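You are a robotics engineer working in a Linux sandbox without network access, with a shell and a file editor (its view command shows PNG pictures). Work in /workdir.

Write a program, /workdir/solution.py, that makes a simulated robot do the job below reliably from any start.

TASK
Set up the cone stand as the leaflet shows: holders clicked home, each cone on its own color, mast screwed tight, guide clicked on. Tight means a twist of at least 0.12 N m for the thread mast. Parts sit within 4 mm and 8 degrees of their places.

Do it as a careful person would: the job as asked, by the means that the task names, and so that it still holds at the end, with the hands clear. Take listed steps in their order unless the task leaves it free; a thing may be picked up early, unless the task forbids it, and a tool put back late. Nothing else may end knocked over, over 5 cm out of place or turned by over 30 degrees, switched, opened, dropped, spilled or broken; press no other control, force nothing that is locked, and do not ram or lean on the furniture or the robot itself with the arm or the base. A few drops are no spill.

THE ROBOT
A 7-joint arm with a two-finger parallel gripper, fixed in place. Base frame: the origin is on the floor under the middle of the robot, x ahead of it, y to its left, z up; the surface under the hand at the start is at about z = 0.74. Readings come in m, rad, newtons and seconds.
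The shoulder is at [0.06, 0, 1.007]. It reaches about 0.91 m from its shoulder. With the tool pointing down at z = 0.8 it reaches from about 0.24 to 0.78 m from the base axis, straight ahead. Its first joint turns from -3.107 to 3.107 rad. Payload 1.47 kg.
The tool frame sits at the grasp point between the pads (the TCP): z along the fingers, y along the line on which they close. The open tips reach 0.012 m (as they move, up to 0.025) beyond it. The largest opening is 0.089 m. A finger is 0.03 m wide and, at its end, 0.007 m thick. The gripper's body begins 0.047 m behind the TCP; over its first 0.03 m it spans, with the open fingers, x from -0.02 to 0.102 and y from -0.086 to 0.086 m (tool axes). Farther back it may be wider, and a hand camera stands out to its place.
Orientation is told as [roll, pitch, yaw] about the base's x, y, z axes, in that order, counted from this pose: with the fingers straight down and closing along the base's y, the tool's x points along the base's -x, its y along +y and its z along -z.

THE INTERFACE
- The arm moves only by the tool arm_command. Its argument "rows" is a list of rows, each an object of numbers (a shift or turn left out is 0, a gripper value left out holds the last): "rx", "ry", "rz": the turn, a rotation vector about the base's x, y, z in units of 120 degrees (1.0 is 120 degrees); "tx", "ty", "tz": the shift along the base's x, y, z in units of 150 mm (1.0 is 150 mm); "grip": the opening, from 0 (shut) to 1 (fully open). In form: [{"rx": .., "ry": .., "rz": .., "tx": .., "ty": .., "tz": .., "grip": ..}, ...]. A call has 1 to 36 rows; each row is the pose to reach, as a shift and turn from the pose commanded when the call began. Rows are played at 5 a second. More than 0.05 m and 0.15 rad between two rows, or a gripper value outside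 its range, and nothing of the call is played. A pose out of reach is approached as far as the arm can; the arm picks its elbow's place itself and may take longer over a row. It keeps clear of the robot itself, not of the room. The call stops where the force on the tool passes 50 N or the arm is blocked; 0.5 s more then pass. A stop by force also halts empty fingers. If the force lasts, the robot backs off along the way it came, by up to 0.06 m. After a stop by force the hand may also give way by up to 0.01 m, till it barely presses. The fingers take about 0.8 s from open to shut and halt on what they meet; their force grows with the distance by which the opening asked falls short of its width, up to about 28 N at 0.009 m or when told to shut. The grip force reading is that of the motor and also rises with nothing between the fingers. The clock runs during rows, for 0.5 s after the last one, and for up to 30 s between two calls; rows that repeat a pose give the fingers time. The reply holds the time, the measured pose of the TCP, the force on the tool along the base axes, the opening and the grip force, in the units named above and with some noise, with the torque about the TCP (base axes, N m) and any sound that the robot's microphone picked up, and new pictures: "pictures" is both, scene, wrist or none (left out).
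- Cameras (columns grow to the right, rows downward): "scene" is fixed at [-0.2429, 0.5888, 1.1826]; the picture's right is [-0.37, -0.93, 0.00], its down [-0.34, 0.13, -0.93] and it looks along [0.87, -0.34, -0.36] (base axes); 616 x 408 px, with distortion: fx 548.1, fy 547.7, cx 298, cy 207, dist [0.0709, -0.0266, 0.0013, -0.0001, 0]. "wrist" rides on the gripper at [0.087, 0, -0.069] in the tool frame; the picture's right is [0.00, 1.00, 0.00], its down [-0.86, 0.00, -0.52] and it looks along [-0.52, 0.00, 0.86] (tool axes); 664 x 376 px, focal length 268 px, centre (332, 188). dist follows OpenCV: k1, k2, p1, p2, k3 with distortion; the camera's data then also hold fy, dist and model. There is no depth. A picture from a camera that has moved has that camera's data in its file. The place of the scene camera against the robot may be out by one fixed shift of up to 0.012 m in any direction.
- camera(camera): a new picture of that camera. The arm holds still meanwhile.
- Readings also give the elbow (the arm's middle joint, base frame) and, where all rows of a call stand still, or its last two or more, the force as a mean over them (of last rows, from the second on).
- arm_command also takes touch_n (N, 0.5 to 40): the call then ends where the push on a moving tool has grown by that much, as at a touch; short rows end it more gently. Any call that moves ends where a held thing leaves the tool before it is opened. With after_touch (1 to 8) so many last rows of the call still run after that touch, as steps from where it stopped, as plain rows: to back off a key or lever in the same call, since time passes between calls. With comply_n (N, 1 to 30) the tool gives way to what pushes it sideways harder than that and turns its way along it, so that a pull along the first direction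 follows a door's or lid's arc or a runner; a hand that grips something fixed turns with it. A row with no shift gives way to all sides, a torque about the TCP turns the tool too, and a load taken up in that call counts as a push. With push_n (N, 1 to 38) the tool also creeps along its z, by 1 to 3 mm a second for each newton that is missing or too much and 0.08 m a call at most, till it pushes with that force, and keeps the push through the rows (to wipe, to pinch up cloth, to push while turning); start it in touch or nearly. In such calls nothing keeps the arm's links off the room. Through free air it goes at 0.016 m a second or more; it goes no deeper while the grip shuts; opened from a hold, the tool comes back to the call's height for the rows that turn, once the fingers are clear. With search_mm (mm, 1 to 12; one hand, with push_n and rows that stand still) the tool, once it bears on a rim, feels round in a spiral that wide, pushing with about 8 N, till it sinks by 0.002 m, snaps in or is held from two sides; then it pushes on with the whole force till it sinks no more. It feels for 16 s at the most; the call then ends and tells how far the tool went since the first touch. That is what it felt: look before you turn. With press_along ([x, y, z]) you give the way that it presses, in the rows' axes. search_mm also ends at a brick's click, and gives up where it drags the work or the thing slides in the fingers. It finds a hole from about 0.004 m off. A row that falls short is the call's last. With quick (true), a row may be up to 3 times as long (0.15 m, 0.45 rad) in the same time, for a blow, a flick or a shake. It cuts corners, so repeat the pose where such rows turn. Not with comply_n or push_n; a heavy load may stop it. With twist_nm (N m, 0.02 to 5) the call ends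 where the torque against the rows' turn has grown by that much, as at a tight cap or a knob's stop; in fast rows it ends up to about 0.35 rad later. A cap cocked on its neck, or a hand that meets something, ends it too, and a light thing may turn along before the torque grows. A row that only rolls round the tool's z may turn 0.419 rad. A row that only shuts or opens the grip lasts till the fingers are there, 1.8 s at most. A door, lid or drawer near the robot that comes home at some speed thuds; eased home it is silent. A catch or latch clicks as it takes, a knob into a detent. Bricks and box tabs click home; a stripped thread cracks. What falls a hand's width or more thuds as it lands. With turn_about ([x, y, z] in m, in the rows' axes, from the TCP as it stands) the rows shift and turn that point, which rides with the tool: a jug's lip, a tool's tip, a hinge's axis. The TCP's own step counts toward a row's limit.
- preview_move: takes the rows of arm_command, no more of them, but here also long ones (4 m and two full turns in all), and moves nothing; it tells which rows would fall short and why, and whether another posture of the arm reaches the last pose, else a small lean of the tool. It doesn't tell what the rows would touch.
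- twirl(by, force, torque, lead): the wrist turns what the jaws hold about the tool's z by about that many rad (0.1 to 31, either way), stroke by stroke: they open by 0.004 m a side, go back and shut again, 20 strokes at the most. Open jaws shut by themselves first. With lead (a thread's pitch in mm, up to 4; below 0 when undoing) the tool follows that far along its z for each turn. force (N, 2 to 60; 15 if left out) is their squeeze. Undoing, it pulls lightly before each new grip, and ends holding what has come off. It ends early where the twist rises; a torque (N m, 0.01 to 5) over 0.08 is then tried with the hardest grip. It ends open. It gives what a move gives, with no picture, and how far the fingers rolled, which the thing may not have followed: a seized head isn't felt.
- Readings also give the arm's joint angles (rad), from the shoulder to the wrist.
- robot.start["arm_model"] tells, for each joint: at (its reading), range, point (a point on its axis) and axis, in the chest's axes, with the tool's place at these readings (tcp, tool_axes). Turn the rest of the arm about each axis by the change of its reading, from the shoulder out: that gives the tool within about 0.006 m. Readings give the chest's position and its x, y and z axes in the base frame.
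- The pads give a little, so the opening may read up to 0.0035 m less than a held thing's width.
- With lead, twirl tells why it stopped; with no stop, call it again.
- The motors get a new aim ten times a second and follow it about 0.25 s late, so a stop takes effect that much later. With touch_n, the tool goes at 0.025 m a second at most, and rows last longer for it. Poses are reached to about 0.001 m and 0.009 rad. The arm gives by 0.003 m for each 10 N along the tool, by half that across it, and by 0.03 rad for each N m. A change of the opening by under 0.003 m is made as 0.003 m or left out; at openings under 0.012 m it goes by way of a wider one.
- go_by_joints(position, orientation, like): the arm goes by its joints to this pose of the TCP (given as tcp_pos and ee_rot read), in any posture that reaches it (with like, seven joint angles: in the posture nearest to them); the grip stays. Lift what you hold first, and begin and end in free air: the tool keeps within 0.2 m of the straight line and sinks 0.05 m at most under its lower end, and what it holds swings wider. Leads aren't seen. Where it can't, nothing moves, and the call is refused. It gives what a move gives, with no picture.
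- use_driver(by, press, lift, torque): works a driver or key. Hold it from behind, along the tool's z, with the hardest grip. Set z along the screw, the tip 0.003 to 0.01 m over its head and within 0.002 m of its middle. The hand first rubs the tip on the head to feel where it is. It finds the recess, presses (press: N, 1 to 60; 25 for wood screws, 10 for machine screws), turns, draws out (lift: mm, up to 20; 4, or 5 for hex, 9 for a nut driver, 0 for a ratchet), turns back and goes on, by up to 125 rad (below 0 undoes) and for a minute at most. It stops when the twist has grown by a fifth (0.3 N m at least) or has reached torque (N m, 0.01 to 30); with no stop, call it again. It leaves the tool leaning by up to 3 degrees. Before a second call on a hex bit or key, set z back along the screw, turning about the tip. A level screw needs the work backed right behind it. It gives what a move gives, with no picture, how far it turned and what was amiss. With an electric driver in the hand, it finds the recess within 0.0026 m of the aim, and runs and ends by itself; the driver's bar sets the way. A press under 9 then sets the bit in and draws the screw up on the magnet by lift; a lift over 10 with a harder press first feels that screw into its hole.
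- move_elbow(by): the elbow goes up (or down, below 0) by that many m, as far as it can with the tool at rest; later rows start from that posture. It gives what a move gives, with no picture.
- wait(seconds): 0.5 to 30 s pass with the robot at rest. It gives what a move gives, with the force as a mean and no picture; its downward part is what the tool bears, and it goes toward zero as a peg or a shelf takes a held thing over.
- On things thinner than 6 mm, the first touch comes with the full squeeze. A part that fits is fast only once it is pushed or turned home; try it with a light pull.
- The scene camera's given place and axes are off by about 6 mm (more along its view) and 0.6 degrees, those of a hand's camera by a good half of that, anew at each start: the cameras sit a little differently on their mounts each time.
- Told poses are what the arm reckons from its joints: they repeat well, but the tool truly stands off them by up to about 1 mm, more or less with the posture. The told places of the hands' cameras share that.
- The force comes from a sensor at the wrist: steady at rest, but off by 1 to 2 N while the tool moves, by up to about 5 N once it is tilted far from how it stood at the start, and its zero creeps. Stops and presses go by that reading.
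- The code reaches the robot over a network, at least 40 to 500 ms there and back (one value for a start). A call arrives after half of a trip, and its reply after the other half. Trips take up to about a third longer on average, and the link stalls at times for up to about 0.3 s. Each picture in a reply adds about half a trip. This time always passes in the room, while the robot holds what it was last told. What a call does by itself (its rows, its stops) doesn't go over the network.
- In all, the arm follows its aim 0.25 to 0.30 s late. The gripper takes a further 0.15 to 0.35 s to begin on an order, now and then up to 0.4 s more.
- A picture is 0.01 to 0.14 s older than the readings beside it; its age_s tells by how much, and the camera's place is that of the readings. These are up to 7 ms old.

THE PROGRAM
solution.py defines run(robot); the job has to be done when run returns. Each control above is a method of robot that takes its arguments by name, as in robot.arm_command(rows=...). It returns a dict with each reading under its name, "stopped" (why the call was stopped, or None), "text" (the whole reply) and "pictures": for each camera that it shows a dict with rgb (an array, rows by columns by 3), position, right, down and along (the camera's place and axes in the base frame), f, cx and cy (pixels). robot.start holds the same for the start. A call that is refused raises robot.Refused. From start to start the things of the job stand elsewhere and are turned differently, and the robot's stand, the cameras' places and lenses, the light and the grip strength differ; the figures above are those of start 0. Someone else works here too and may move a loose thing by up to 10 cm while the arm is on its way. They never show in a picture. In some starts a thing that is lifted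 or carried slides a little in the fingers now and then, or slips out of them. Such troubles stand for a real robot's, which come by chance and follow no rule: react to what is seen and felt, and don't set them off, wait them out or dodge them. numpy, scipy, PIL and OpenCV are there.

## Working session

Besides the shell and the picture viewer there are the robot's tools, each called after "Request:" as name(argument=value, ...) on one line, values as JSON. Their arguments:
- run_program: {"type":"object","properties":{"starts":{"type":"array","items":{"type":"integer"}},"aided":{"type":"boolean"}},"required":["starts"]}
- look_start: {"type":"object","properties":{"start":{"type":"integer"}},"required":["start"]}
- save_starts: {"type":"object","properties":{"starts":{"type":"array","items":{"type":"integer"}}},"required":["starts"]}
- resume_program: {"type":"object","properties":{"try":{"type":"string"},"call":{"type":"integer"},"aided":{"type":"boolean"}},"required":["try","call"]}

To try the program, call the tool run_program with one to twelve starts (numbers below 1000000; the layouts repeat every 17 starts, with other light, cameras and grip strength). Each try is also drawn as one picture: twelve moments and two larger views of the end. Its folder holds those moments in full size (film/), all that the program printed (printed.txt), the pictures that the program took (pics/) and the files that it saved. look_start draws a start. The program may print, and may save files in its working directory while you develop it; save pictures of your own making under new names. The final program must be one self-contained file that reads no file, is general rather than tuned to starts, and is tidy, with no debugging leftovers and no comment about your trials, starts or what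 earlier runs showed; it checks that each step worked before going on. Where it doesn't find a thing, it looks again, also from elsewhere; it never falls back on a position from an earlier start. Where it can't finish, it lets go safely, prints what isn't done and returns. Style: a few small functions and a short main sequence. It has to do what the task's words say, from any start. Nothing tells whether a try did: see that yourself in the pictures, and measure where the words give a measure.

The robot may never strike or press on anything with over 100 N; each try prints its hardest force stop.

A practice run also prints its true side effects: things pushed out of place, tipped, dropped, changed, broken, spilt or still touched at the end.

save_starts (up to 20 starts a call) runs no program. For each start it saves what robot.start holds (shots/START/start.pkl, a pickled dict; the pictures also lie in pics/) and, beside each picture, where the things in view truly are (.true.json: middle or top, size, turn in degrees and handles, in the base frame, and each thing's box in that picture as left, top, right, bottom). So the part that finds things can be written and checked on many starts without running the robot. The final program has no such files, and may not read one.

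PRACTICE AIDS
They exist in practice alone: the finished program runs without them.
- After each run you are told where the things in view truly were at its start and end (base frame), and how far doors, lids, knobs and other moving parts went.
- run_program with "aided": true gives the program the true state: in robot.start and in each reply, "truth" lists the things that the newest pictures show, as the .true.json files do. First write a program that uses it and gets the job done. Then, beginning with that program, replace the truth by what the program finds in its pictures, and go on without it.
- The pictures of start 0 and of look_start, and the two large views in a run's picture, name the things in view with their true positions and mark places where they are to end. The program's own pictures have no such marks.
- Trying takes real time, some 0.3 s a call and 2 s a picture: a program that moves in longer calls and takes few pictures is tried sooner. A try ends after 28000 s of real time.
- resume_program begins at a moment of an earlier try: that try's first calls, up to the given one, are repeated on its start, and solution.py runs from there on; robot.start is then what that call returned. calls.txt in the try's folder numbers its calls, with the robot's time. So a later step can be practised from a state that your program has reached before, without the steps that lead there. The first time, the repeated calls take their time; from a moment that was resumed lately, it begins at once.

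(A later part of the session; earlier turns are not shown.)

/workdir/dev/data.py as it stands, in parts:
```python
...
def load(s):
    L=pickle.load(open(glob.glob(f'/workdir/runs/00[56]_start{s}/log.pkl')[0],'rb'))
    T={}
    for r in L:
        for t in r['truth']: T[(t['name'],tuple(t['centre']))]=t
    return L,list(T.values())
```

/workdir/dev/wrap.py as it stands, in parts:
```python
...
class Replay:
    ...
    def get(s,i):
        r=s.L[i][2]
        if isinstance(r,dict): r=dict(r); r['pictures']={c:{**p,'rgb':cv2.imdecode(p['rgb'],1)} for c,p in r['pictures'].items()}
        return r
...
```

```bash
cd /workdir/dev; cat p3.py
```

```text
# ---------------------------------------------------------------- taking and putting down

def endwise(thing, way):
    """Whether the fingers close on the thing's two ends."""
    return thing.slanted and abs(np.sin(way.yaw)) > .7


def grip_height(thing, way):
    return thing.shape.heights[-1] / 2 if endwise(thing, way) else GRIPS[thing.kind].height + way.slide


def span(thing, way):
    """How wide a thing is between the fingers."""
    if endwise(thing, way):
        return thing.shape.heights[-1] + .002
    return 2 * thing.shape.radius(grip_height(thing, way) + np.linspace(-.012, .012, 7)).max()


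def fingertips(pose, opening):
    return pose[0] + corners(hand_boxes(opening)[:2]).reshape(-1, 3) @ pose[1].T


def grasp(table, thing, way):
    """The tool's pose for taking a thing; for a slanted one the yaw counts from its length."""
    yaw = np.float64(way.yaw + thing.slanted * bearing(thing.axis))
    axes, point = hand(yaw, way.lean), thing.at(grip_height(thing, way) * UP)
    pos = point - .012 * axes[:, 2] + way.shift * heading(yaw) + way.rise * UP
    lowest = fingertips((pos, axes), span(thing, way))[:, 2].min()
    return pos + max(table.ground(point) + GRIPS[thing.kind].floor - lowest, 0) * UP, axes


def grasp_cost(table, thing, way, cloud):
    pos, axes = grasp(table, thing, way)
    opening = span(thing, way) + way.play
    if opening > .089 or spare_reach(pos + .05 * UP, axes) < 0:
        return np.inf
    return awkwardness((pos, axes), opening, cloud, table.height)


def placing(thing, pose, foot, spin=0.):
    """The tool's pose that holds the thing upright with its foot there."""
    twist = turn(spin * UP) @ righting(thing.axis)
    return foot + twist @ (pose[0] - thing.foot), twist @ pose[1]


def best_placing(table, thing, pose, seat):
    """The cost and the spin of the handiest way to hold the thing over its seat."""
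    cloud, costs = table.cloud(thing), []
    for spin in AROUND:
        pos, axes = placing(thing, pose, seat.foot + .004 * UP, spin)
        if spare_reach(pos + (JOINTS[thing.kind].entry + .02) * UP, axes) >= 0:
            near = cloud[cloud[:, 2] > table.height + PLATE + .002] if thing.kind == "holder" else cloud
            costs.append((awkwardness((pos, axes), span(thing, Grasp(0, 0)) + PLAY, near, table.height), spin))
    return min(costs, default=(np.inf, 0.))


def plan_grasp(table, thing, seat):
    """The cost of the best grasp from which the thing can go straight to its seat, and that grasp."""
    cloud, plans = table.cloud(thing), [(np.inf, ())]
    for lean in np.radians(GRIPS[thing.kind].leans):
        ways = [Grasp(yaw, lean) for yaw in AROUND] if thing.upright else [Grasp(0., lean - thing.tilt)]
        cost, way = min((grasp_cost(table, thing, way, cloud), way) for way in ways)
        if cost < np.inf and abs(way.lean) < .6:
            cost += best_placing(table, thing, grasp(table, thing, way), seat)[0]
            plans.append((cost + 3 * abs(way.lean), way))
    return min(plans)


def plan_tipping(table, thing, cloud):
    """The cost of the best grasp for tipping the thing onto another face, and that grasp."""
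    ways = [Grasp(yaw, lean) for yaw in ([0.] if thing.slanted else AROUND) for lean in (-.35, -.23)]
    return min((grasp_cost(table, thing, way, cloud) + 8 * (way.lean + .35), way) for way in ways)


def plan_freeing(table, thing, cloud):
    """The cost of the best grasp for just getting the thing out of where it is, and that grasp."""
    yaws = [quarter * np.pi / 2 + skew for quarter in range(4) for skew in (0, .2, -.2)] if thing.slanted else AROUND
    slides = [slide / 1000 for slide in (0,) + GRIPS[thing.kind].slides if thing.slanted or slide >= 0]
    plans = []
    for yaw, lean, rise, play in itertools.product(yaws, (-.4, -.2, 0, .2, .4), (0, .008), (PLAY, TIGHT_PLAY)):
        way = Grasp(yaw, lean, rise=rise, play=play)
        skew = thing.slanted * (abs(np.sin(yaw)) + 4 * abs(np.sin(2 * yaw)))
        odd = 3 + skew + abs(lean) + 200 * rise + 250 * (PLAY - play)
        shifts = (.008, -.008, .016, -.016) if endwise(thing, way) else () if thing.slanted else (.008, -.008)
        for way in [way._replace(slide=slide) for slide in slides] + [way._replace(shift=shift) for shift in shifts]:
            off_centre = (way.shift / .01) ** 2 + (4 * way.slide / thing.shape.heights[-1]) ** 2
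            plans.append((grasp_cost(table, thing, way, cloud) + odd + off_centre, way))
    return min(plans)


def spot_it(arm, table, thing):
    """Measures a thing anew from close by."""
    trials = [thing.moved(nudge) for nudge in NUDGES]
    if refit(thing, [arm.look()], trials, ON_TABLE, others=table.things(thing)) < LEAST_QUALITY[thing.kind] - .08:
        if thing in table.loose:
            table.loose.remove(thing)
            table.doubtful.append(thing.key)
        raise Trouble(f"the {thing} is not where it was")


def reach_for(arm, table, thing, way):
    """Brings the open fingers round a thing, checking its place on the way."""
    if max(abs(arm.reply["joint angles"][2]), abs(arm.reply["joint angles"][4]) / 2) > .9:
        rise_clear(arm)
    pos, axes = grasp(table, thing, way)
    arm.grip(span(thing, way) + way.play)
    travel(arm, table, (in_reach(pos + .075 * UP, axes), axes))
    spot_it(arm, table, thing)
    pos, axes = grasp(table, thing, way)
    arm.move(in_reach(pos + .06 * UP, axes), axes)
    if arm.feel(pos, 5) and arm.pos[2] > pos[2] + .003:
        raise Trouble(f"the hand touched something on its way to the {thing}")


def take(arm, table, thing, way):
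    """Picks a thing up; the fingers centre it and turn it square to themselves."""
    reach_for(arm, table, thing, way)
    arm.grip(0)
    if abs(arm.opening - span(thing, way)) > .008:
        raise Trouble(f"the fingers did not close on the {thing}")
    if table.ground(thing.key) == table.height and thing.kind != "mast":
        table.spots.append((np.r_[thing.key[:2], table.height], .036))
    across, point = arm.axes[:, 1], thing.at(grip_height(thing, way) * UP)
    crosswise = (thing.axis @ across) * across
    square = unit(crosswise if endwise(thing, way) else thing.axis - crosswise)
    thing.become(thing.moved(((arm.pos - point) @ across) * across, turn(np.cross(thing.axis, square)), point))
    arm.held, arm.taken_at = thing, arm.pose
    arm.lift(.05)


def measure_held(arm, view):
    """Finds how the held thing sits in the fingers."""
    trials = [arm.held.moved(-slide * UP, turn(swing * arm.axes[:, 1]), arm.pos) for slide, swing in SLIDES]
    if refit(arm.held, [view], trials, IN_HAND, frame=arm.axes) < .35:
        raise Trouble(f"the {arm.held} cannot be made out in the hand")


def let_go(arm):
    """Opens the fingers and draws the hand up and back."""
    arm.held = None
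    arm.grip(arm.opening + PLAY)
    arm.move(in_reach(arm.pos + .07 * unit(UP - arm.axes[:, 2]), arm.axes))


def resting(thing, ground):
    """The thing as it will settle on its lowest point when it is let go."""
    tilt, height = min(thing.shape.rests, key=lambda rest: abs(np.cos(np.radians(rest[0])) - thing.axis[2]))
    way = bearing(thing.axis)
    axes = tipped(way, np.radians(tilt))
    twist = axes @ tipped(way, thing.tilt).T
    skin = thing.at(thing.shape.skin)
    lowest = skin[skin[:, 2].argmin()]
    return Thing(thing.kind, np.r_[(lowest + twist @ (thing.foot - lowest))[:2], ground + height], axes, thing.tint)


def lowest_point(pose, opening, held):
    """The height of the lowest point of the fingers and the held thing."""
    return min(fingertips(pose, opening)[:, 2].min(), held.at(held.shape.skin)[:, 2].min())


def plan_setting_down(arm, table, lean):
    """The cost and the pose for setting the held thing down on a bare spot, handy for the next grasp."""
    thing, pose = arm.held, arm.pose
    cloud, plans = table.cloud(thing), [(np.inf, None)]
    for yaw in AROUND:
        level = np.zeros(3), hand(yaw, lean)
        held = carried(thing, pose, level)
        rest = resting(held, 0.)
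        middle = rest.at(rest.shape.heights[-1] / 2 * UP) * (1, 1, 0)
        size = np.linalg.norm((rest.at(rest.shape.skin) - middle)[:, :2], axis=1).max()
        offset = -middle - lowest_point(level, arm.opening, held) * UP
        for spot, room in table.spots:
            goal, after = (spot + offset, level[1]), rest.moved(spot - middle)
            if room < min(size + .008, .07) or abs(hand_yaw(*goal)) > (1.4 if lean > .6 else 2.6):
                continue
            if spare_reach(spot + .12 * UP, TOOL_DOWN) < .01 or np.linalg.norm((cloud - spot)[:, :2], axis=1).min() < size + .015:
                continue
            cost = awkwardness(goal, arm.opening + PLAY, cloud, table.height - .01) + 1.5 * np.linalg.norm(goal[0] - pose[0])
            cost += 60 * max(size + .025 - room, 0)
            if cost < min(plans, key=lambda plan: plan[0])[0]:
                plans.append((cost + (0 if after.upright else plan_tipping(table, after, cloud)[0]), goal))
    return min(plans, key=lambda plan: plan[0])


def turn_over(arm, table, thing):
    """Tips a thing towards standing up or, where the hand cannot get at it so, puts it somewhere handier."""
    cloud, cost = table.cloud(thing), np.inf
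    if not thing.upright and thing.kind != "mast":
        cost, way = plan_tipping(table, thing, cloud)
        end_lean = min(TIPPING_LEAN, way.lean + thing.tilt)
    if cost > 3 and (other := plan_freeing(table, thing, cloud))[0] <= cost:
        cost, way = other
        end_lean = way.lean
    if cost == np.inf:
        raise Trouble(f"the hand cannot get at the {thing}")
    take(arm, table, thing, way)
    cost, goal = plan_setting_down(arm, table, end_lean)
    if cost == np.inf:
        raise Trouble(f"there is no free spot for the {thing}")
    travel(arm, table, (goal[0] + .03 * UP, goal[1]))
    arm.feel(goal[0] - .008 * UP, 3, .0015)
    rest = resting(thing, table.height)
    let_go(arm)
    thing.become(rest)


# ---------------------------------------------------------------- the steps

def line_up(arm, table, step):
    """Holds the part upright just over what it goes onto; returns the tool's place for that."""
    for _ in range(4):
        view = arm.look()
        measure_held(arm, view)
        if 0 < measure_base(table, [view], 1) < .5:
            raise Trouble("the base is not where it was")
        foot = table.seat(*step).foot + JOINTS[step[0]].hover * UP
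        miss, plumb = foot - arm.held.foot, arm.held.axis[2] > np.cos(JOINTS[step[0]].lean)
        if plumb and np.linalg.norm(miss) < .003:
            break
        arm.move(*((arm.pos + miss,) if plumb else placing(arm.held, arm.pose, foot)))
    return arm.pos + foot - arm.held.foot


def insert(arm, table, step):
    """Lowers the held part onto its seat, trying round about if it lands on a rim."""
    joint, level = JOINTS[step[0]], table.seat(*step).foot[2]
    for offset in PECKS:
        arm.feel(line_up(arm, table, step) + offset - (joint.hover + .005) * UP, joint.force, .0015)
        if arm.held.foot[2] - level < joint.caught:
            return
        arm.lift(level + joint.hover - arm.held.foot[2])
    raise Trouble(f"the {arm.held} did not go on")


def bring(arm, table, step):
    """Fetches a part and puts it in its place on the base."""
    seat = table.seat(*step)
    parts = [thing for thing in table.loose if (thing.kind, thing.tint) == (seat.kind, seat.tint)]
    if not parts:
        raise Trouble(f"no loose {seat} was found")
    thing = min(parts, key=lambda part: 0 if part.upright else 1 + plan_tipping(table, part, table.cloud(part))[0])
    for _ in range(5):
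        cost, way = plan_grasp(table, thing, seat) if thing.upright or thing.kind == "mast" else (np.inf, None)
        if cost < np.inf:
            break
        turn_over(arm, table, thing)
    else:
        raise Trouble(f"the {thing} could not be got ready to go on")
    take(arm, table, thing, way)
    spin = best_placing(table, thing, arm.pose, seat)[1]
    pos, axes = placing(thing, arm.pose, seat.foot + (JOINTS[thing.kind].entry + .025) * UP, spin)
    travel(arm, table, (in_reach(pos, axes), axes))
    arm.clicked = False
    insert(arm, table, step)
    if thing.kind in CLICKING:
        arm.press(thing.foot[2] - seat.foot[2])
    table.loose.remove(thing)
    table.seated.add(step)
    let_go(arm)
    height = sits(table, [arm.look()], *step)
    if height is None:
        raise Trouble(f"the {thing} does not show in its place")
    if thing.kind in CLICKING and arm.clicked and height < HOME[thing.kind]:
        table.fast.add(step)


def click_home(arm, table, step):
    """Presses a part home with the shut fingertips, harder if no click is heard."""
    seat = table.seat(*step)
    top = seat.foot + (seat.shape.heights[-1] + .025) * UP
    cloud, now = table.cloud(seat), bearing(arm.pos - SHOULDER) + hand_yaw(*arm.pose)
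    yaw = min(now + AROUND, key=lambda yaw: awkwardness((top, hand(yaw)), 0., cloud, table.height) + abs(wrap(yaw - now)))
    travel(arm, table, (top + (JOINTS[seat.kind].entry + .005) * UP, hand(yaw)))
    arm.grip(0)
    arm.clicked = False
    if not arm.feel(top - .005 * UP, 5, .002):
        raise Trouble(f"the {seat} was not under the fingers")
    arm.press(arm.pos[2] - top[2])
    proud = arm.pos[2] - top[2]
    arm.lift(.06)
    height = sits(table, [arm.look()], *step)
    if height is None or not (arm.clicked or max(proud, height) < HOME[seat.kind]):
        raise Trouble(f"the {seat} did not go home")


def tighten(arm, table):
    """Screws the standing mast down until it stops at the wanted torque."""
    mast = table.seat("mast")
    mast.foot = mast.foot + .004 * UP
    reach_for(arm, table, mast, Grasp(bearing(mast.foot - SHOULDER), 0.))
    stops = 0
    for _ in range(7):
        reply = arm.call("twirl", by=25, force=15, torque=MAST_TORQUE, lead=1.25)
        stops = stops + 1 if "torque asked" in reply["text"] else 0
        if stops == 2:
            break
    arm.aim = arm.pos
    let_go(arm)
    if stops < 2:
        raise Trouble("the mast did not get tight")


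def assemble(arm, table):
    for step in STEPS:
        if step not in table.seated:
            bring(arm, table, step)
        if step not in table.fast:
            if step[0] == "mast":
                tighten(arm, table)
            elif step[0] in CLICKING:
                click_home(arm, table, step)
            table.fast.add(step)


def free_hand(arm, table):
    """Puts a held part back where it was taken, and draws the fingers clear of everything."""
    if arm.held:
        try:
            arm.lift(.04)
            pos, axes = arm.taken_at
            travel(arm, table, (in_reach(pos + .05 * UP, axes), axes))
            arm.feel(pos - .002 * UP, 3)
        except Trouble:
            if arm.held:
                arm.feel(arm.pos - (lowest_point(arm.pose, arm.opening, arm.held) - table.height) * UP, 3)
    if arm.held or arm.reply["finger_force"] > 5 and arm.opening > .004:
        let_go(arm)


def run(robot):
    arm, table = Arm(robot), Table()
    most_done = setbacks = 0
    while setbacks < PATIENCE:
        try:
            free_hand(arm, table)
            survey(arm, table, SURVEY_SHIFTS[setbacks % len(SURVEY_SHIFTS)])
            if len(table.fast) == len(STEPS):
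                print("The cone stand is set up.")
                return
            if setbacks < 2 and any(table.missing(*part) for part in PARTS):
                raise Trouble("not all parts were found")
            assemble(arm, table)
        except Trouble as trouble:
            print(f"Looking again: {trouble}.")
        setbacks = 0 if len(table.fast) > most_done else setbacks + 1
        most_done = max(most_done, len(table.fast))
    with contextlib.suppress(Trouble):
        free_hand(arm, table)
        rise_clear(arm)
    print("Not done:", ", ".join(f"{colour or 'the'} {kind}" for kind, colour in STEPS if (kind, colour) not in table.fast))
```

```bash
cd /workdir/dev; python3 build.py; cp sol.py /workdir/solution.py; cp sol.py sol_v1.py; for f in p1.py p2.py p3.py consts.txt; do cp $f $f.bak5; done; cat wrap.py; cat wrapper_solution.py; cat t11.py; cat show.sh; ls /workdir/runs | tail -30; df -h /workdir | tail -1
```

```text
"""dev wrapper: logs calls, pickles replies"""
import sys,pickle,time,numpy as np,cv2,builtins,traceback
np.set_printoptions(precision=4,suppress=True,linewidth=200)
STD=('time','tcp_pos','ee_rot','ft_force','moment','grip_width','finger_force','joint angles','elbow','chest position','chest axes',"joints allow a turn about the tool's z of")
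class Rec:
    def __init__(s,robot):
        s.r=robot; s.start=robot.start; s.Refused=robot.Refused; s.n=0; s.f=open('log.pkl','wb'); s.dbg=open('dbg.txt','w',buffering=1); s.put(('start',{},robot.start)); s.truth={}
    def put(s,x):
        name,k,r=x
        if isinstance(r,dict):
            r=dict(r); r['pictures']={c:{**p,'rgb':cv2.imencode('.png',np.ascontiguousarray(p['rgb']))[1]} for c,p in r.get('pictures',{}).items()}
        pickle.dump((name,k,r),s.f); s.f.flush()
    def log(s,*a): print(*a,file=s.dbg)
    def __getattr__(s,name):
        def f(**k):
            s.n+=1
            try: r=getattr(s.r,name)(**k)
            except s.Refused as e:
                s.log(s.n,name,'REFUSED',e); s.put((name,k,str(e))); raise
            s.put((name,k,r)); describe(s,name,k,r); return r
        return f
def describe(s,name,k,r):
    who='<'.join(x.name for x in traceback.extract_stack()[::-1] if x.filename.endswith('sol.py') and x.name not in('call','play','follow','run','<lambda>'))[:44]
    extra=[l[:200].replace('the force on the tool changed by as much as was asked; the commanded pose now lies on the row\'s line, as far along as the tool got','TOUCH') for l in r['text'].split('\n') if l.split(':')[0] not in STD and 'picture' not in l[:12]]
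    o={a:b for a,b in k.items() if a not in('rows','position','orientation','like')}
    if name=='preview_move':
        if 'fall short' in r['text']: s.log(s.n,'preview',r['text'][r['text'].find('('):][:110])
    elif 'tcp_pos' in r: s.log(s.n,who,len(k.get('rows',[])),o or '','t',r['time'],r['tcp_pos'],'F',r['ft_force'],'w',r['grip_width'],r['finger_force'],'q357',np.round(r['joint angles'],1)[[2,4,6]],*extra)
class Replay:
    class Refused(Exception): pass
    def __init__(s,d,quiet=True):
        s.L=[]; s.n=0; s.quiet=quiet
        with open(d+'/log.pkl','rb') as f:
            while 1:
                try: s.L.append(pickle.load(f))
                except EOFError: break
        s.start=s.get(0)
    def get(s,i):
        r=s.L[i][2]
        if isinstance(r,dict): r=dict(r); r['pictures']={c:{**p,'rgb':cv2.imdecode(p['rgb'],1)} for c,p in r['pictures'].items()}
        return r
    def log(s,*a): print(*a)
    def __getattr__(s,name):
        def f(**k):
            s.n+=1
            if s.n>=len(s.L) or s.L[s.n][0]!=name: raise SystemExit(f'replay ends at {s.n}')
            r=s.get(s.n)
            if isinstance(r,str): raise s.Refused(r)
            return r
        return f
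def instrument(m,rob):
    def logged(name):
        f=getattr(m,name)
        def g(thing,views,*a,**k):
            f0,a0=thing.foot.copy(),thing.axis.copy(); q=f(thing,views,*a,**k)
            who=sys._getframe(1).f_code.co_name; who2=sys._getframe(2).f_code.co_name
            if who not in('find_loose','refit','<listcomp>','<genexpr>','review') and not(who2=='review' and q<.4): rob.log('    fit',who,thing,thing.foot,'d',((thing.foot-f0)*1000).round(1),'turn %.1f tilt %.1f q %.2f'%(np.degrees(np.arccos(min(1,a0@thing.axis))),np.degrees(np.arccos(np.clip(thing.axis[2],-1,1))),q))
            return q
        setattr(m,name,g)
    logged('fit'); logged('refit')
    s0=m.survey
    def survey(arm,table,*a):
        t=time.process_time(); ok=s0(arm,table,*a)
        rob.log('  SURVEY',ok,'cpu %.0f'%(time.process_time()-t),'mount',arm.mount,sorted(table.seated,key=str),'leaflet',None if table.leaflet is None else table.leaflet.mean((0,1)),'spots',len(table.spots)); [rob.log('     ',t,t.key.round(3),int(np.degrees(np.arccos(np.clip(t.axis[2],-1,1))))) for t in table.loose]; return ok
    m.survey=survey
    def pr(*a): rob.log('  PRINT',*a); builtins.print(f'[{rob.n}]',*a) if isinstance(rob,Rec) else None
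    m.print=pr
def dropper(m,rob,plan,seed):
    """dev only: opens the fingers part way through carries. plan: kind -> (probability, most)"""
    rng=np.random.default_rng(seed); follow=m.Arm.follow; left={k:v[1] for k,v in plan.items()}
    def f(arm,poses):
        who=[x.name for x in traceback.extract_stack()]
        k=arm.held and arm.held.kind
        if k in plan and left[k]>0 and 'travel' in who and 'free_hand' not in who and rng.random()<plan[k][0]*(.3 if 'turn_over' in who else 1):
            left[k]-=1; n=min(int(len(poses)*rng.random()**plan[k][2]),len(poses)-1); a=max(n-8,0)
            if a: follow(arm,poses[:a])
            part=poses[a:n+4]; part=part+part[-1:]*2; rows=arm.rows(part); w=min((arm.opening+.02)/.089,1)
            for r in rows[max(n-a-2,0):]: r['grip']=w
            lost=arm.held; rob.log('  DROP',lost,n,len(poses),m.carried(lost,arm.pose,poses[n]).foot); builtins.print(f'[{rob.n}] DROP {lost} {n}/{len(poses)}')
            arm.held=None; arm.call('arm_command',rows=rows); arm.aim=arm.pos; arm.grip(0)
            raise m.Trouble('dropped')
        return follow(arm,poses)
    m.Arm.follow=f
import os,sys; os.environ['OMP_NUM_THREADS']=os.environ['OPENBLAS_NUM_THREADS']='1'
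sys.path.insert(0,'/workdir/dev')
import sol,wrap
def run(robot):
    r=wrap.Rec(robot); wrap.instrument(sol,r)
    cfg=eval(open('/workdir/dev/config').read())
    seed=int(robot.start['pictures']['wrist']['rgb'].sum())+cfg.get('seed',0)
    if cfg.get('plans'): wrap.dropper(sol,r,cfg['plans'][seed%len(cfg['plans'])],seed)
    p=sol.print; n=[0]
    def pr(*a):
        if 'dropped' in a[0]: return
        p(*a); n[0]+=1
        if n[0]>=cfg['maxtrouble']: raise KeyboardInterrupt
    sol.print=pr
    try: sol.run(r)
    except KeyboardInterrupt: pass
    r.log('cpu',wrap.time.process_time())
from t7 import *
import sol
def setup(d,a,b,seated=()):
    r=Replay(d); m=mount_of(d); V=[view(r,i,m) for i in looks(r,a,b)][-10:]
    txt=open(d+'/dbg.txt').read(); bb=np.array([float(x) for x in re.search(r'fit calibrate base \[([^]]*)\]',txt).group(1).split()])
    T=Table(); T.height=bb[2]-PLATE; V0,_=first(d); T.base,T.colours=find_base(V0,bb[2]); measure_base(T,V0,19); T.leaflet=find_leaflet(V0,T.height)
    T.seated=set(seated); 
    k=np.array([float(x) for x in re.search(r'\n      mast \[([^]]*)\]',txt).group(1).split()]); T.block=Thing('block',np.r_[k[:2],T.height]) if seated else None
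    return T,V
def show(found,T):
    keep=[]
    for q,t in sorted(found,key=lambda o:-o[0]):
        if all(np.linalg.norm(t.key-u.key)>.026 for u in [u for _,u in keep]+[x for x in T.things() if x.kind!='block']): keep.append((q,t))
    return ' | '.join('%.2f %s %d'%(q,t.key.round(3),np.degrees(np.arccos(t.axis[2].clip(-1,1)))) for q,t in keep[:3])
if __name__=='__main__':
  A=sol.adopt
  def ad(T,found):
    if found and found[0][1].kind=='mast': print('    %.0fs'%(time.time()-t0),show(found,T),flush=True)
    A(T,found)
  sol.adopt=ad; sol.PARTS=[('guide','dark'),('mast','dark')]
  jobs=[('030_start106',372,404,1),('030_start106',413,447,1),('030_start111',306,342,1),('030_start111',342,376,1),('030_start111',376,410,1),('030_start110',341,375,1),('030_start110',388,422,1),('030_start110',422,456,1),('030_start110',466,500,1)]
  if len(sys.argv)>1: jobs=[(d.split('/')[-1],0,None,0) for d in sorted(glob.glob('/workdir/runs/029*'))+sorted(glob.glob('/workdir/runs/030*'))]
  for d,a,b,s in jobs:
    d='/workdir/runs/'+d; T,V=setup(d,a,b or 50,STEPS[:8] if s else ())
    if not s: V=first(d)[0]
    print(d[-3:],a,end=''); cells=work_area(T); bare=bare_radius(V,cells); t0=time.time(); find_parts(T,V,cells,bare)
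#!/bin/bash
# show.sh dir from to
awk -v a=$2 -v b=$3 '/^[0-9]/{n=$1} n>=a&&n<=b' /workdir/runs/$1/dbg.txt | grep -v "^[0-9]* look" | sed -E 's/ mean force: \[[^]]*\]//; s/<bring<assembl?e?//; s/ t [0-9.]+ / /' | cut -c1-${4:-230}
029_start30
029_start31
029_start32
029_start33
029_start37
029_start40
030_start100
030_start101
030_start102
030_start103
030_start104
030_start105
030_start106
030_start107
030_start108
030_start109
030_start110
030_start111
031_start112
031_start113
031_start114
031_start115
031_start116
031_start117
031_start118
031_start119
031_start120
031_start121
031_start122
031_start123
/dev/vda        252G  5.4G   76G   7% /
```

Request:
run_program(starts=[200,201,202,203])

```text
start 200: the program ran to its end; ended at 1005 s after 376 calls; force stops 0; side effects: none; picture: runs/032_start200/film.png
truly, at the start (base frame, m): cone stand base middle [0.51, 0.366, 0.765], turned -54.0 degrees; yellow serger cone middle [0.701, 0.411, 0.787], turned -172.0 degrees; green serger cone middle [0.582, 0.075, 0.787], turned -132.0 degrees; red serger cone middle [0.383, 0.609, 0.787], turned 147.0 degrees; blue serger cone middle [0.327, 0.466, 0.787], turned 73.0 degrees; thread mast middle [0.809, 0.26, 0.835], turned -157.0 degrees; thread guide middle [0.605, 0.209, 0.754], turned 140.0 degrees; cone holder middle [0.466, 0.189, 0.755], turned -22.0 degrees; cone holder middle [0.284, 0.349, 0.755], turned -29.0 degrees; cone holder middle [0.239, 0.522, 0.755], turned -22.0 degrees; cone holder middle [0.743, 0.175, 0.755], turned -22.0 degrees
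truly, at the end (base frame, m): cone stand base middle [0.509, 0.365, 0.765], turned -54.0 degrees; yellow serger cone middle [0.435, 0.377, 0.804], turned -157.0 degrees; green serger cone middle [0.521, 0.438, 0.804], turned -102.0 degrees; red serger cone middle [0.582, 0.353, 0.804], turned 117.0 degrees; blue serger cone middle [0.497, 0.292, 0.804], turned 44.0 degrees; thread mast middle [0.509, 0.365, 0.847], turned -125.0 degrees; thread guide middle [0.509, 0.365, 0.936], turned 153.0 degrees
The cone stand is set up.

start 201: the program ran to its end; ended at 1029 s after 389 calls; force stops 0; side effects: none; picture: runs/032_start201/film.png
truly, at the start (base frame, m): cone stand base middle [0.428, 0.262, 0.765], turned -46.0 degrees; yellow serger cone middle [0.746, 0.127, 0.787], turned 101.0 degrees; green serger cone middle [0.652, 0.032, 0.787], turned 149.0 degrees; red serger cone middle [0.184, 0.365, 0.787], turned -98.0 degrees; blue serger cone middle [0.36, 0.442, 0.787], turned -164.0 degrees; thread mast middle [0.602, 0.108, 0.835], turned -124.0 degrees; thread guide middle [0.683, 0.214, 0.754], turned -140.0 degrees; cone holder middle [0.339, 0.154, 0.755], turned -61.0 degrees; cone holder middle [0.262, 0.224, 0.755], turned -5.0 degrees; cone holder middle [0.598, 0.349, 0.755], turned -31.0 degrees; cone holder middle [0.466, 0.001, 0.755], turned -31.0 degrees; mast block middle [0.602, 0.108, 0.76], turned -34.0 degrees
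truly, at the end (base frame, m): cone stand base middle [0.428, 0.262, 0.765], turned -46.0 degrees; yellow serger cone middle [0.355, 0.263, 0.804], turned 131.0 degrees; green serger cone middle [0.429, 0.336, 0.804], turned -152.0 degrees; red serger cone middle [0.502, 0.261, 0.804], turned -127.0 degrees; blue serger cone middle [0.427, 0.188, 0.804], turned 166.0 degrees; thread mast middle [0.428, 0.262, 0.847], turned -108.0 degrees; thread guide middle [0.428, 0.262, 0.936], turned -112.0 degrees
Looking again: the red cone is not where it was.
The cone stand is set up.

start 202: the program ran to its end; ended at 1040 s after 400 calls; force stops 0; side effects: none; picture: runs/032_start202/film.png
truly, at the start (base frame, m): cone stand base middle [0.415, 0.268, 0.765], turned -48.0 degrees; yellow serger cone middle [0.506, 0.134, 0.787], turned 31.0 degrees; green serger cone middle [0.594, -0.07, 0.787], turned -8.0 degrees; red serger cone middle [0.316, 0.426, 0.787], turned 159.0 degrees; blue serger cone middle [0.263, 0.52, 0.787], turned -98.0 degrees; thread mast middle [0.673, 0.128, 0.835], turned -133.0 degrees; thread guide middle [0.638, 0.229, 0.754], turned -136.0 degrees; cone holder middle [0.211, 0.405, 0.755], turned 145.0 degrees; cone holder middle [0.516, 0.379, 0.755], turned 119.0 degrees; cone holder middle [0.198, 0.31, 0.755], turned -113.0 degrees; cone holder middle [0.569, 0.045, 0.755], turned -68.0 degrees; leaflet middle [0.589, 0.548, 0.873], turned -38.0 degrees; mast block middle [0.673, 0.128, 0.76], turned -43.0 degrees
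truly, at the end (base frame, m): cone stand base middle [0.413, 0.268, 0.765], turned -48.0 degrees; yellow serger cone middle [0.34, 0.271, 0.804], turned 62.0 degrees; green serger cone middle [0.417, 0.341, 0.804], turned 36.0 degrees; red serger cone middle [0.487, 0.264, 0.804], turned 130.0 degrees; blue serger cone middle [0.411, 0.194, 0.804], turned -144.0 degrees; thread mast middle [0.413, 0.268, 0.847], turned -114.0 degrees; thread guide middle [0.413, 0.268, 0.936], turned -110.0 degrees
The cone stand is set up.

start 203: the program ran to its end; ended at 1003 s after 422 calls; force stops 0; side effects: none; picture: runs/032_start203/film.png
truly, at the start (base frame, m): cone stand base middle [0.495, 0.196, 0.765], turned -47.0 degrees; yellow serger cone middle [0.732, -0.051, 0.787], turned 30.0 degrees; green serger cone middle [0.611, -0.034, 0.787], turned -143.0 degrees; red serger cone middle [0.226, 0.393, 0.787], turned -158.0 degrees; blue serger cone middle [0.588, 0.334, 0.787], turned 54.0 degrees; thread mast middle [0.781, 0.07, 0.835], turned -130.0 degrees; thread guide middle [0.693, 0.13, 0.754], turned -144.0 degrees; cone holder middle [0.243, 0.28, 0.755], turned 155.0 degrees; cone holder middle [0.442, 0.471, 0.755], turned -80.0 degrees; cone holder middle [0.4, 0.301, 0.755], turned -139.0 degrees; cone holder middle [0.513, 0.007, 0.755], turned -5.0 degrees
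truly, at the end (base frame, m): cone stand base middle [0.495, 0.196, 0.765], turned -47.0 degrees; yellow serger cone middle [0.421, 0.198, 0.804], turned 58.0 degrees; green serger cone middle [0.497, 0.27, 0.804], turned -113.0 degrees; red serger cone middle [0.568, 0.193, 0.804], turned 158.0 degrees; blue serger cone middle [0.492, 0.122, 0.804], turned 39.0 degrees; thread mast middle [0.495, 0.196, 0.847], turned -97.0 degrees; thread guide middle [0.495, 0.196, 0.936], turned -143.0 degrees
Looking again: the fingers did not close on the holder.
The cone stand is set up.
```

View /workdir/runs/032_start202/film.png

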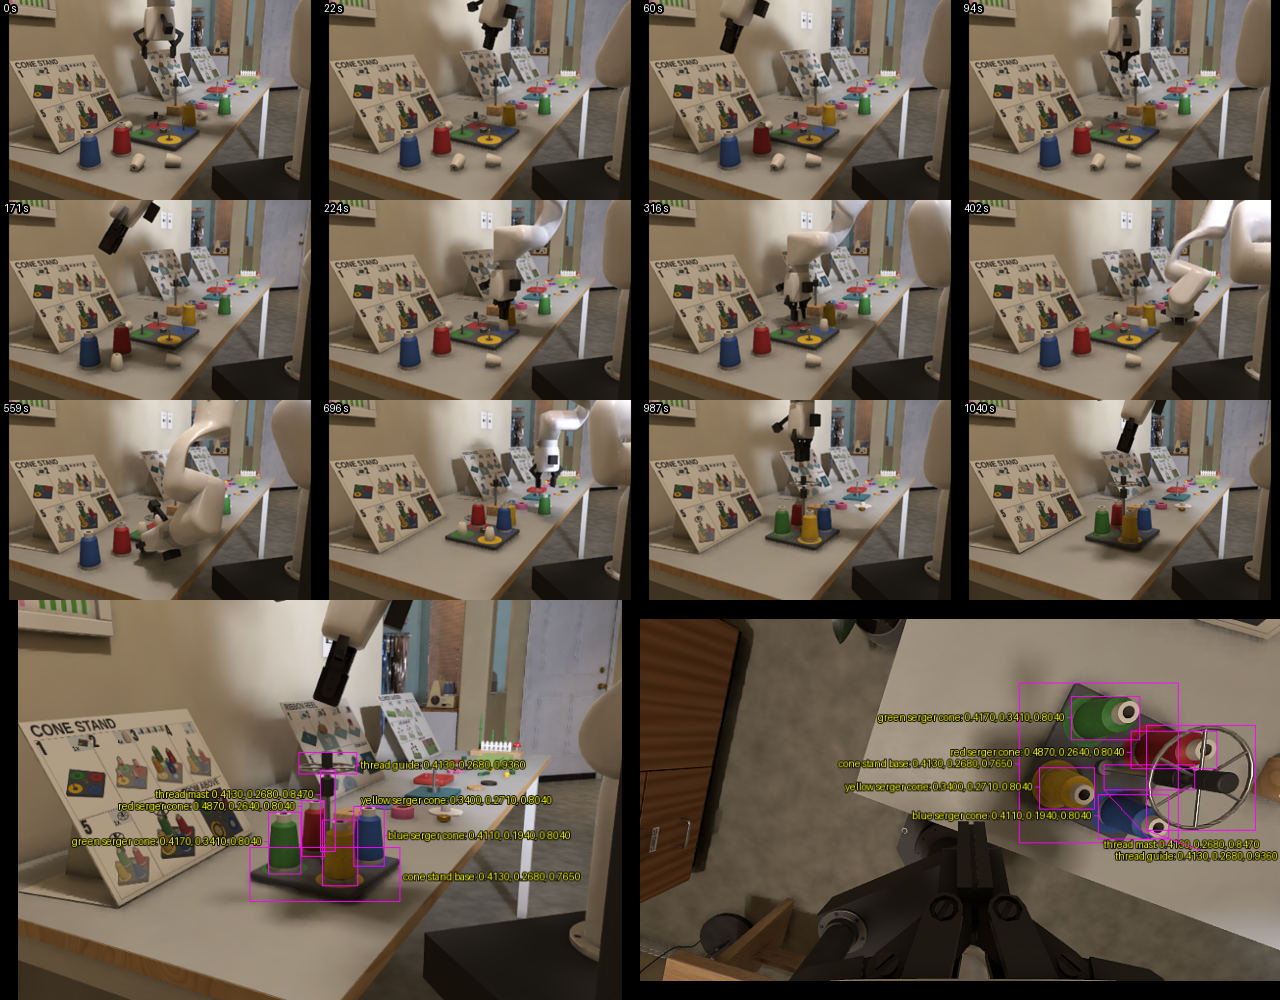

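```bash
cd /workdir/runs/032_start202; ls . pics | head -60; cat printed.txt; tail -5 calls.txt; cat /workdir/dev/pics.py; cat /workdir/dev/shp.py | head -40; cat /workdir/dev/t7.py | head -30
```

```text
.:
calls.txt
film
film.png
pics
printed.txt
solution.py

pics:
000_scene.json
000_scene.png
000_wrist.json
000_wrist.png
008_wrist.json
008_wrist.png
012_wrist.json
012_wrist.png
016_wrist.json
016_wrist.png
020_wrist.json
020_wrist.png
024_wrist.json
024_wrist.png
028_wrist.json
028_wrist.png
031_wrist.json
031_wrist.png
035_wrist.json
035_wrist.png
039_wrist.json
039_wrist.png
042_wrist.json
042_wrist.png
046_wrist.json
046_wrist.png
050_wrist.json
050_wrist.png
055_wrist.json
055_wrist.png
059_wrist.json
059_wrist.png
063_wrist.json
063_wrist.png
067_wrist.json
067_wrist.png
074_wrist.json
074_wrist.png
095_wrist.json
095_wrist.png
104_wrist.json
104_wrist.png
106_wrist.json
106_wrist.png
112_wrist.json
112_wrist.png
123_wrist.json
123_wrist.png
127_wrist.json
127_wrist.png
145_wrist.json
The cone stand is set up.
396 1034.4 s arm_command
397 1035.4 s arm_command
398 1035.7 s preview_move
399 1039.1 s arm_command
400 1040.0 s arm_command
import sys; from shp import *
ims=[]
for a in sys.argv[1:]:
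    d,i=a.split(':'); r=Replay('/workdir/runs/'+d); i=int(i); L=looks(r,0,i); im=np.ascontiguousarray(r.get(L[-1])['pictures']['wrist']['rgb'][...,::-1]); cv2.putText(im,f'{d}:{L[-1]}',(5,15),0,.5,(0,0,255),1); ims.append(im)
if len(ims)%2: ims.append(ims[0]*0)
cv2.imwrite('/tmp/a.png',np.vstack([np.hstack(ims[k:k+2]) for k in range(0,len(ims),2)]))
from ov import *
from sol import *
def rim(data,r,h,fixh=None,verbose=True):
    """data: (view, thing, others)"""
    for reach in (4,3,2,1.5,1.5):
        A=[];b=[];W=[]
        for v,t,others in data:
            a=np.arange(72)*np.pi/36; out=heading(a); P=r*out+h*UP; eye=(v.eye-t.foot)@t.axes
            rays=P+np.array([.003,.006,.01,.02,.04,.07])[:,None,None]*unit(eye-P)
            ok=(np.hypot(rays[...,0],rays[...,1])>t.shape.radius(rays[...,2])-8e-4).all(0)
            px,ac=v.across(t.at(P),np.cross(UP,out)@t.axes.T); ok&=sample(v.clear(others),px)>.99
            if ok.sum()<5: continue
            off,sure=v.nearest_edges(px[ok],ac[ok],reach)
            J=np.stack([((v.project(t.at(P+1e-4*d))-px)*ac).sum(1)[ok]/1e-4 for d in (out,UP)],1)
            A.append(J);b.append(off);W.append(sure/(1+(off/(.4*reach))**2))
        A,b,W=map(np.concatenate,(A,b,W)); N=A.T@(A*W[:,None])+np.diag([1e3,1e14 if fixh else 1e3]); d=np.linalg.solve(N,A.T@(W*b)); r+=d[0];h+=d[1]
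    print('rim r %.2f h %.2f  sd %s n %d w %.2f rms %.2f'%(r*1e3,h*1e3,(np.sqrt(np.diag(np.linalg.inv(N)))*1e3*.5).round(2),len(b),W.mean(),np.sqrt((W*b*b).sum()/W.sum())))
def profile(data,step=2):
    t0=data[0][1]; R,L,S=t0.shape.sides; n=len(L); acc=[[] for _ in L]
    for v,t,others in data:
        pts,ways,shows=t.shape.outline(((v.eye-t.foot)@t.axes)[None]); pts,ways,shows=pts[0,:2*n],ways[0,:2*n],shows[0,:2*n]
        px,ac=v.across(t.at(pts),ways@t.axes.T); ok=shows&(sample(v.clear(others),px)>.99)
        off,sure=v.nearest_edges(px,ac,3); J=((v.project(t.at(pts+1e-4*unit(pts*(1,1,0))))-px)*ac).sum(1)/1e-4
        for k in np.flatnonzero(ok&(sure>.7)): acc[k%n].append(off[k]/J[k])
    print(' '.join('%d:%.1f(%d)'%(L[k]*1e3,(R[k]+np.median(acc[k]))*1e3,len(acc[k])) for k in range(0,n,step) if acc[k]))
def looks(r,a=0,b=1e9): return [i for i,(n,k,x) in enumerate(r.L) if a<=i<=b and k.get('pictures')]
from wrap import Replay
# true scores of parts in first surveys, plain vs free fits
from shp import *
import glob,sys,time
def first(d):
    r=Replay(d); m=mount_of(d); T=open(d+'/dbg.txt').read(); n=int(re.findall(r'\n(\d+) ',T[:T.index('SURVEY')])[-1])
    V=[view(r,i,m) for i in looks(r,0,n)][-14:-4]
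    S=T[T.index('SURVEY'):].split('\n')[1:11]
    b=np.array([float(x) for x in re.search(r'fit calibrate base \[([^]]*)\]',T).group(1).split()])
    return V,b
if __name__=='__main__':
  for d in sorted(glob.glob('/workdir/runs/029*'))[:6]:
    V,b=first(d)
    cells=table_grid(.004).reshape(-1,3); cells=cells[(np.abs(np.linalg.norm((cells - SHOULDER)[:, :2], axis=1) - .54) < .34)&(np.linalg.norm((cells-b)[:,:2],axis=1)<.55)]; cells[:,2]=b[2]-PLATE
    cells=cells[bare_radius(V,cells)<.025]
    for kind,tint in [('holder','pale'),('cone','red'),('guide','dark')]:
        t0=time.time(); G=list(guesses(kind,tint,V,cells,16 if kind=='holder' else 6)); t1=time.time()
        out=sorted([(fit(t,V,ON_TABLE,reaches=(3,3,2,1.5,1.5)),t) for t in G],key=lambda o:-o[0]); t2=time.time()
        keep=[]
        for q,t in out:
            if all(np.linalg.norm(t.key-u.key)>.03 for _,u in keep): keep.append((q,t))
        s=''
        for q,t in keep[:7 if kind=='holder' else 3]:
            u=t.moved(0.); q2=fit(u,V,(.008,.008,.008,.2,.2,.3),reaches=(7,5,4,3,2,1.5,1.5))
            s+=' %.2f/%.2f(%.0f,%.0f)'%(q,q2,(u.key-t.key)[2]*1e3,np.degrees(np.arccos(min(1,u.axis@t.axis))))
        print(d[-2:],kind,'t %.1f %.1f'%(t1-t0,t2-t1),s,flush=True)
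```

```bash
cd /workdir; ls; ls dev | tr '\n' ' '; python3 -c "
import cv2,numpy as np
a=cv2.imread('runs/032_start202/pics/028_wrist.png');b=cv2.imread('runs/032_start202/pics/035_wrist.png');s=cv2.imread('runs/032_start202/pics/000_scene.png')
cv2.imwrite('/tmp/a.png',np.vstack([cv2.resize(a,None,fx=2,fy=2,interpolation=cv2.INTER_CUBIC),cv2.resize(b,None,fx=2,fy=2,interpolation=cv2.INTER_CUBIC)]))"
```

```text
dev
pics
runs
shots
solution.py
start0
__pycache__ base.py build.py calib.py chroma.py col.py config consts.bak4 consts.txt consts.txt.bak5 data.py dims.py ed.py exp.py hand.py lay.py m0_0.png m0_3.png m1_0.png m1_3.png m2_0.png m2_3.png maxtrouble mont.py mounts.pkl o1.txt o2.txt off.py ov.py p1.bak4 p1.py p1.py.bak5 p2.bak4 p2.py p2.py.bak5 p3.bak4 p3.py p3.py.bak5 pics.py plan_test.py show.sh shp.py side.py sol.py sol_v1.py st.py t.png t1.py t10.py t11.py t2.png t2.py t3.py t4.py t5.py t6.py t7.py t8.py t9.py tbl.py tile.py vis.py wrap.py wrapper_solution.py 
```

View /tmp/a.png

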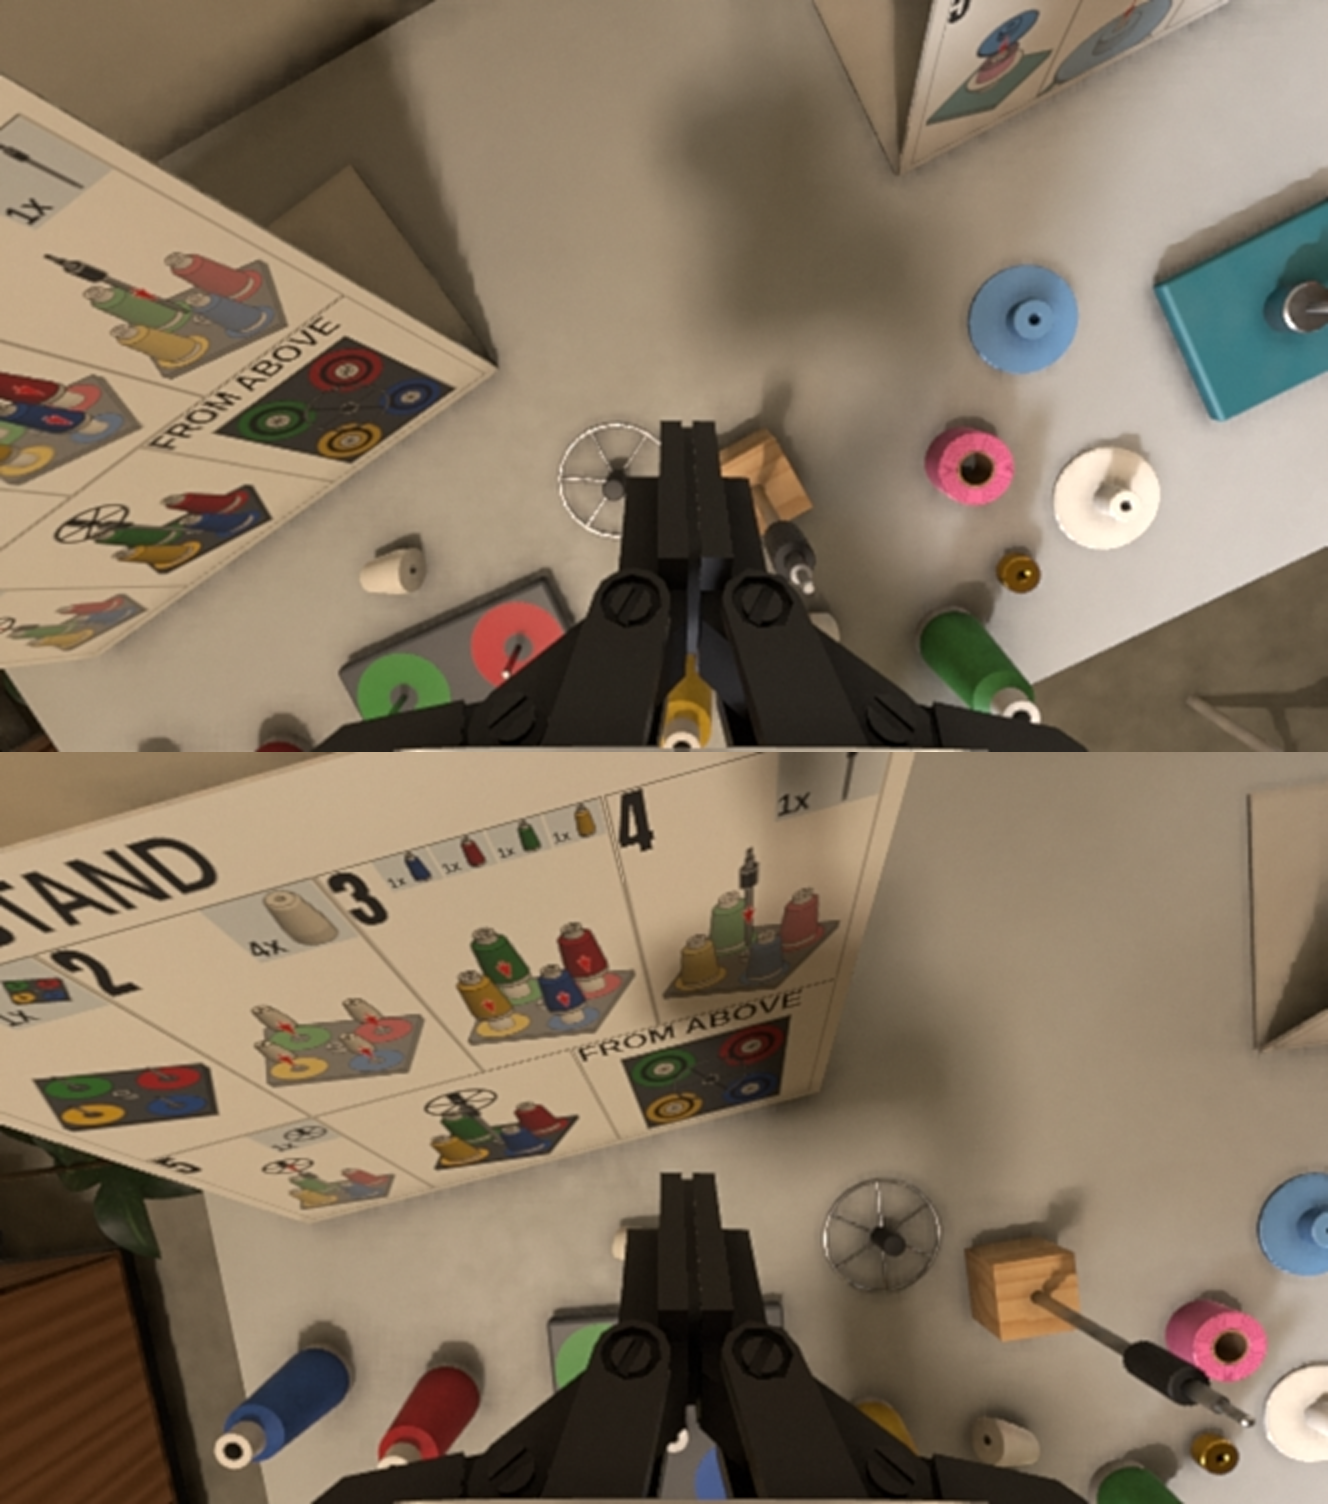

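```bash
cd /workdir/dev; cat ov.py | head -40; python3 - <<'E'
import json,glob
f=sorted(glob.glob('/workdir/shots/*/pics/*wrist*.true.json')+glob.glob('/workdir/shots/*/*wrist*.true.json'))
print(len(f),f[:2])
for x in f[:6]:
    for t in json.load(open(x)) if isinstance(json.load(open(x)),list) else json.load(open(x)).get('things',[]):
        if 'guide' in str(t) or 'leaflet' in str(t): print(t)
E
```

```text
import wrap,numpy as np,cv2,sol,re
from scipy.spatial.transform import Rotation
def pose(x): return np.array(x['tcp_pos']),Rotation.from_euler("xyz", x["ee_rot"]).as_matrix() @ sol.TOOL_DOWN
def mount_of(d):
    return np.array([float(v) for v in re.search(r'mount \[([^]]*)\]',open(d+'/dbg.txt').read()).group(1).split()])
def view(r,i,mount):
    x=r.get(i); p,a=pose(x)
    return sol.View(x['pictures']['wrist'],mount,p+sol.corners(sol.hand_boxes(x['grip_width'])[:5])@a.T)
def draw(v,things,k=5,pad=25,mask=True):
    px=np.concatenate([v.project(t.outline(v.eye)[0]) for t in things]); lo=np.maximum(px.min(0)-pad,0).astype(int); hi=np.minimum(px.max(0)+pad,[663,375]).astype(int)
    im=cv2.resize(np.ascontiguousarray(v.raw[lo[1]:hi[1],lo[0]:hi[0],::-1]),None,fx=k,fy=k,interpolation=cv2.INTER_CUBIC); m=v.clear()
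    for t,c in zip(things,[(0,0,255),(0,255,0),(255,0,0),(255,0,255)]):
        for q in v.project(t.outline(v.eye)[0]):
            if not mask or sol.sample(m,q[None])[0]>.99: cv2.circle(im,tuple(np.round((q-lo+.5)*k-.5).astype(int)),2,c,-1)
    return im
def side(ims):
    h=max(i.shape[0] for i in ims); return np.hstack([np.pad(i,((0,h-i.shape[0]),(0,4),(0,0))) for i in ims])
17 ['/workdir/shots/0/pics/000_wrist.true.json', '/workdir/shots/1/pics/000_wrist.true.json']
{'name': 'thread guide', 'centre': [0.681, 0.299, 0.754], 'size': [0.097, 0.097, 0.029], 'yaw': -131.0, 'tilt': 0, 'foot_top_z': [0.739, 0.768], 'box': [344, 235, 396, 273]}
{'name': 'thread guide', 'centre': [0.751, 0.209, 0.754], 'size': [0.097, 0.097, 0.029], 'yaw': -142.0, 'tilt': 0, 'foot_top_z': [0.739, 0.768], 'box': [275, 241, 327, 278]}
{'name': 'leaflet', 'centre': [0.772, 0.492, 0.873], 'size': [0.42, 0.193, 0.265], 'yaw': -49.0, 'tilt': 0, 'foot_top_z': [0.74, 1.005], 'box': [334, 171, 664, 376]}
{'name': 'thread guide', 'centre': [0.754, -0.01, 0.754], 'size': [0.097, 0.097, 0.029], 'yaw': 38.0, 'tilt': 0, 'foot_top_z': [0.739, 0.768], 'box': [120, 328, 149, 341]}
{'name': 'thread guide', 'centre': [0.589, 0.338, 0.754], 'size': [0.097, 0.097, 0.029], 'yaw': -136.0, 'tilt': 0, 'foot_top_z': [0.739, 0.768], 'box': [310, 184, 368, 232]}
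{'name': 'leaflet', 'centre': [0.6, 0.598, 0.873], 'size': [0.42, 0.193, 0.265], 'yaw': -54.0, 'tilt': 0, 'foot_top_z': [0.74, 1.005], 'box': [358, 90, 664, 376]}
{'name': 'thread guide', 'centre': [0.763, 0.233, 0.754], 'size': [0.097, 0.097, 0.029], 'yaw': -131.0, 'tilt': 0, 'foot_top_z': [0.739, 0.768], 'box': [259, 248, 304, 280]}
{'name': 'thread guide', 'centre': [0.605, 0.208, 0.754], 'size': [0.097, 0.097, 0.029], 'yaw': 140.0, 'tilt': 0, 'foot_top_z': [0.739, 0.768], 'box': [238, 178, 291, 221]}
```

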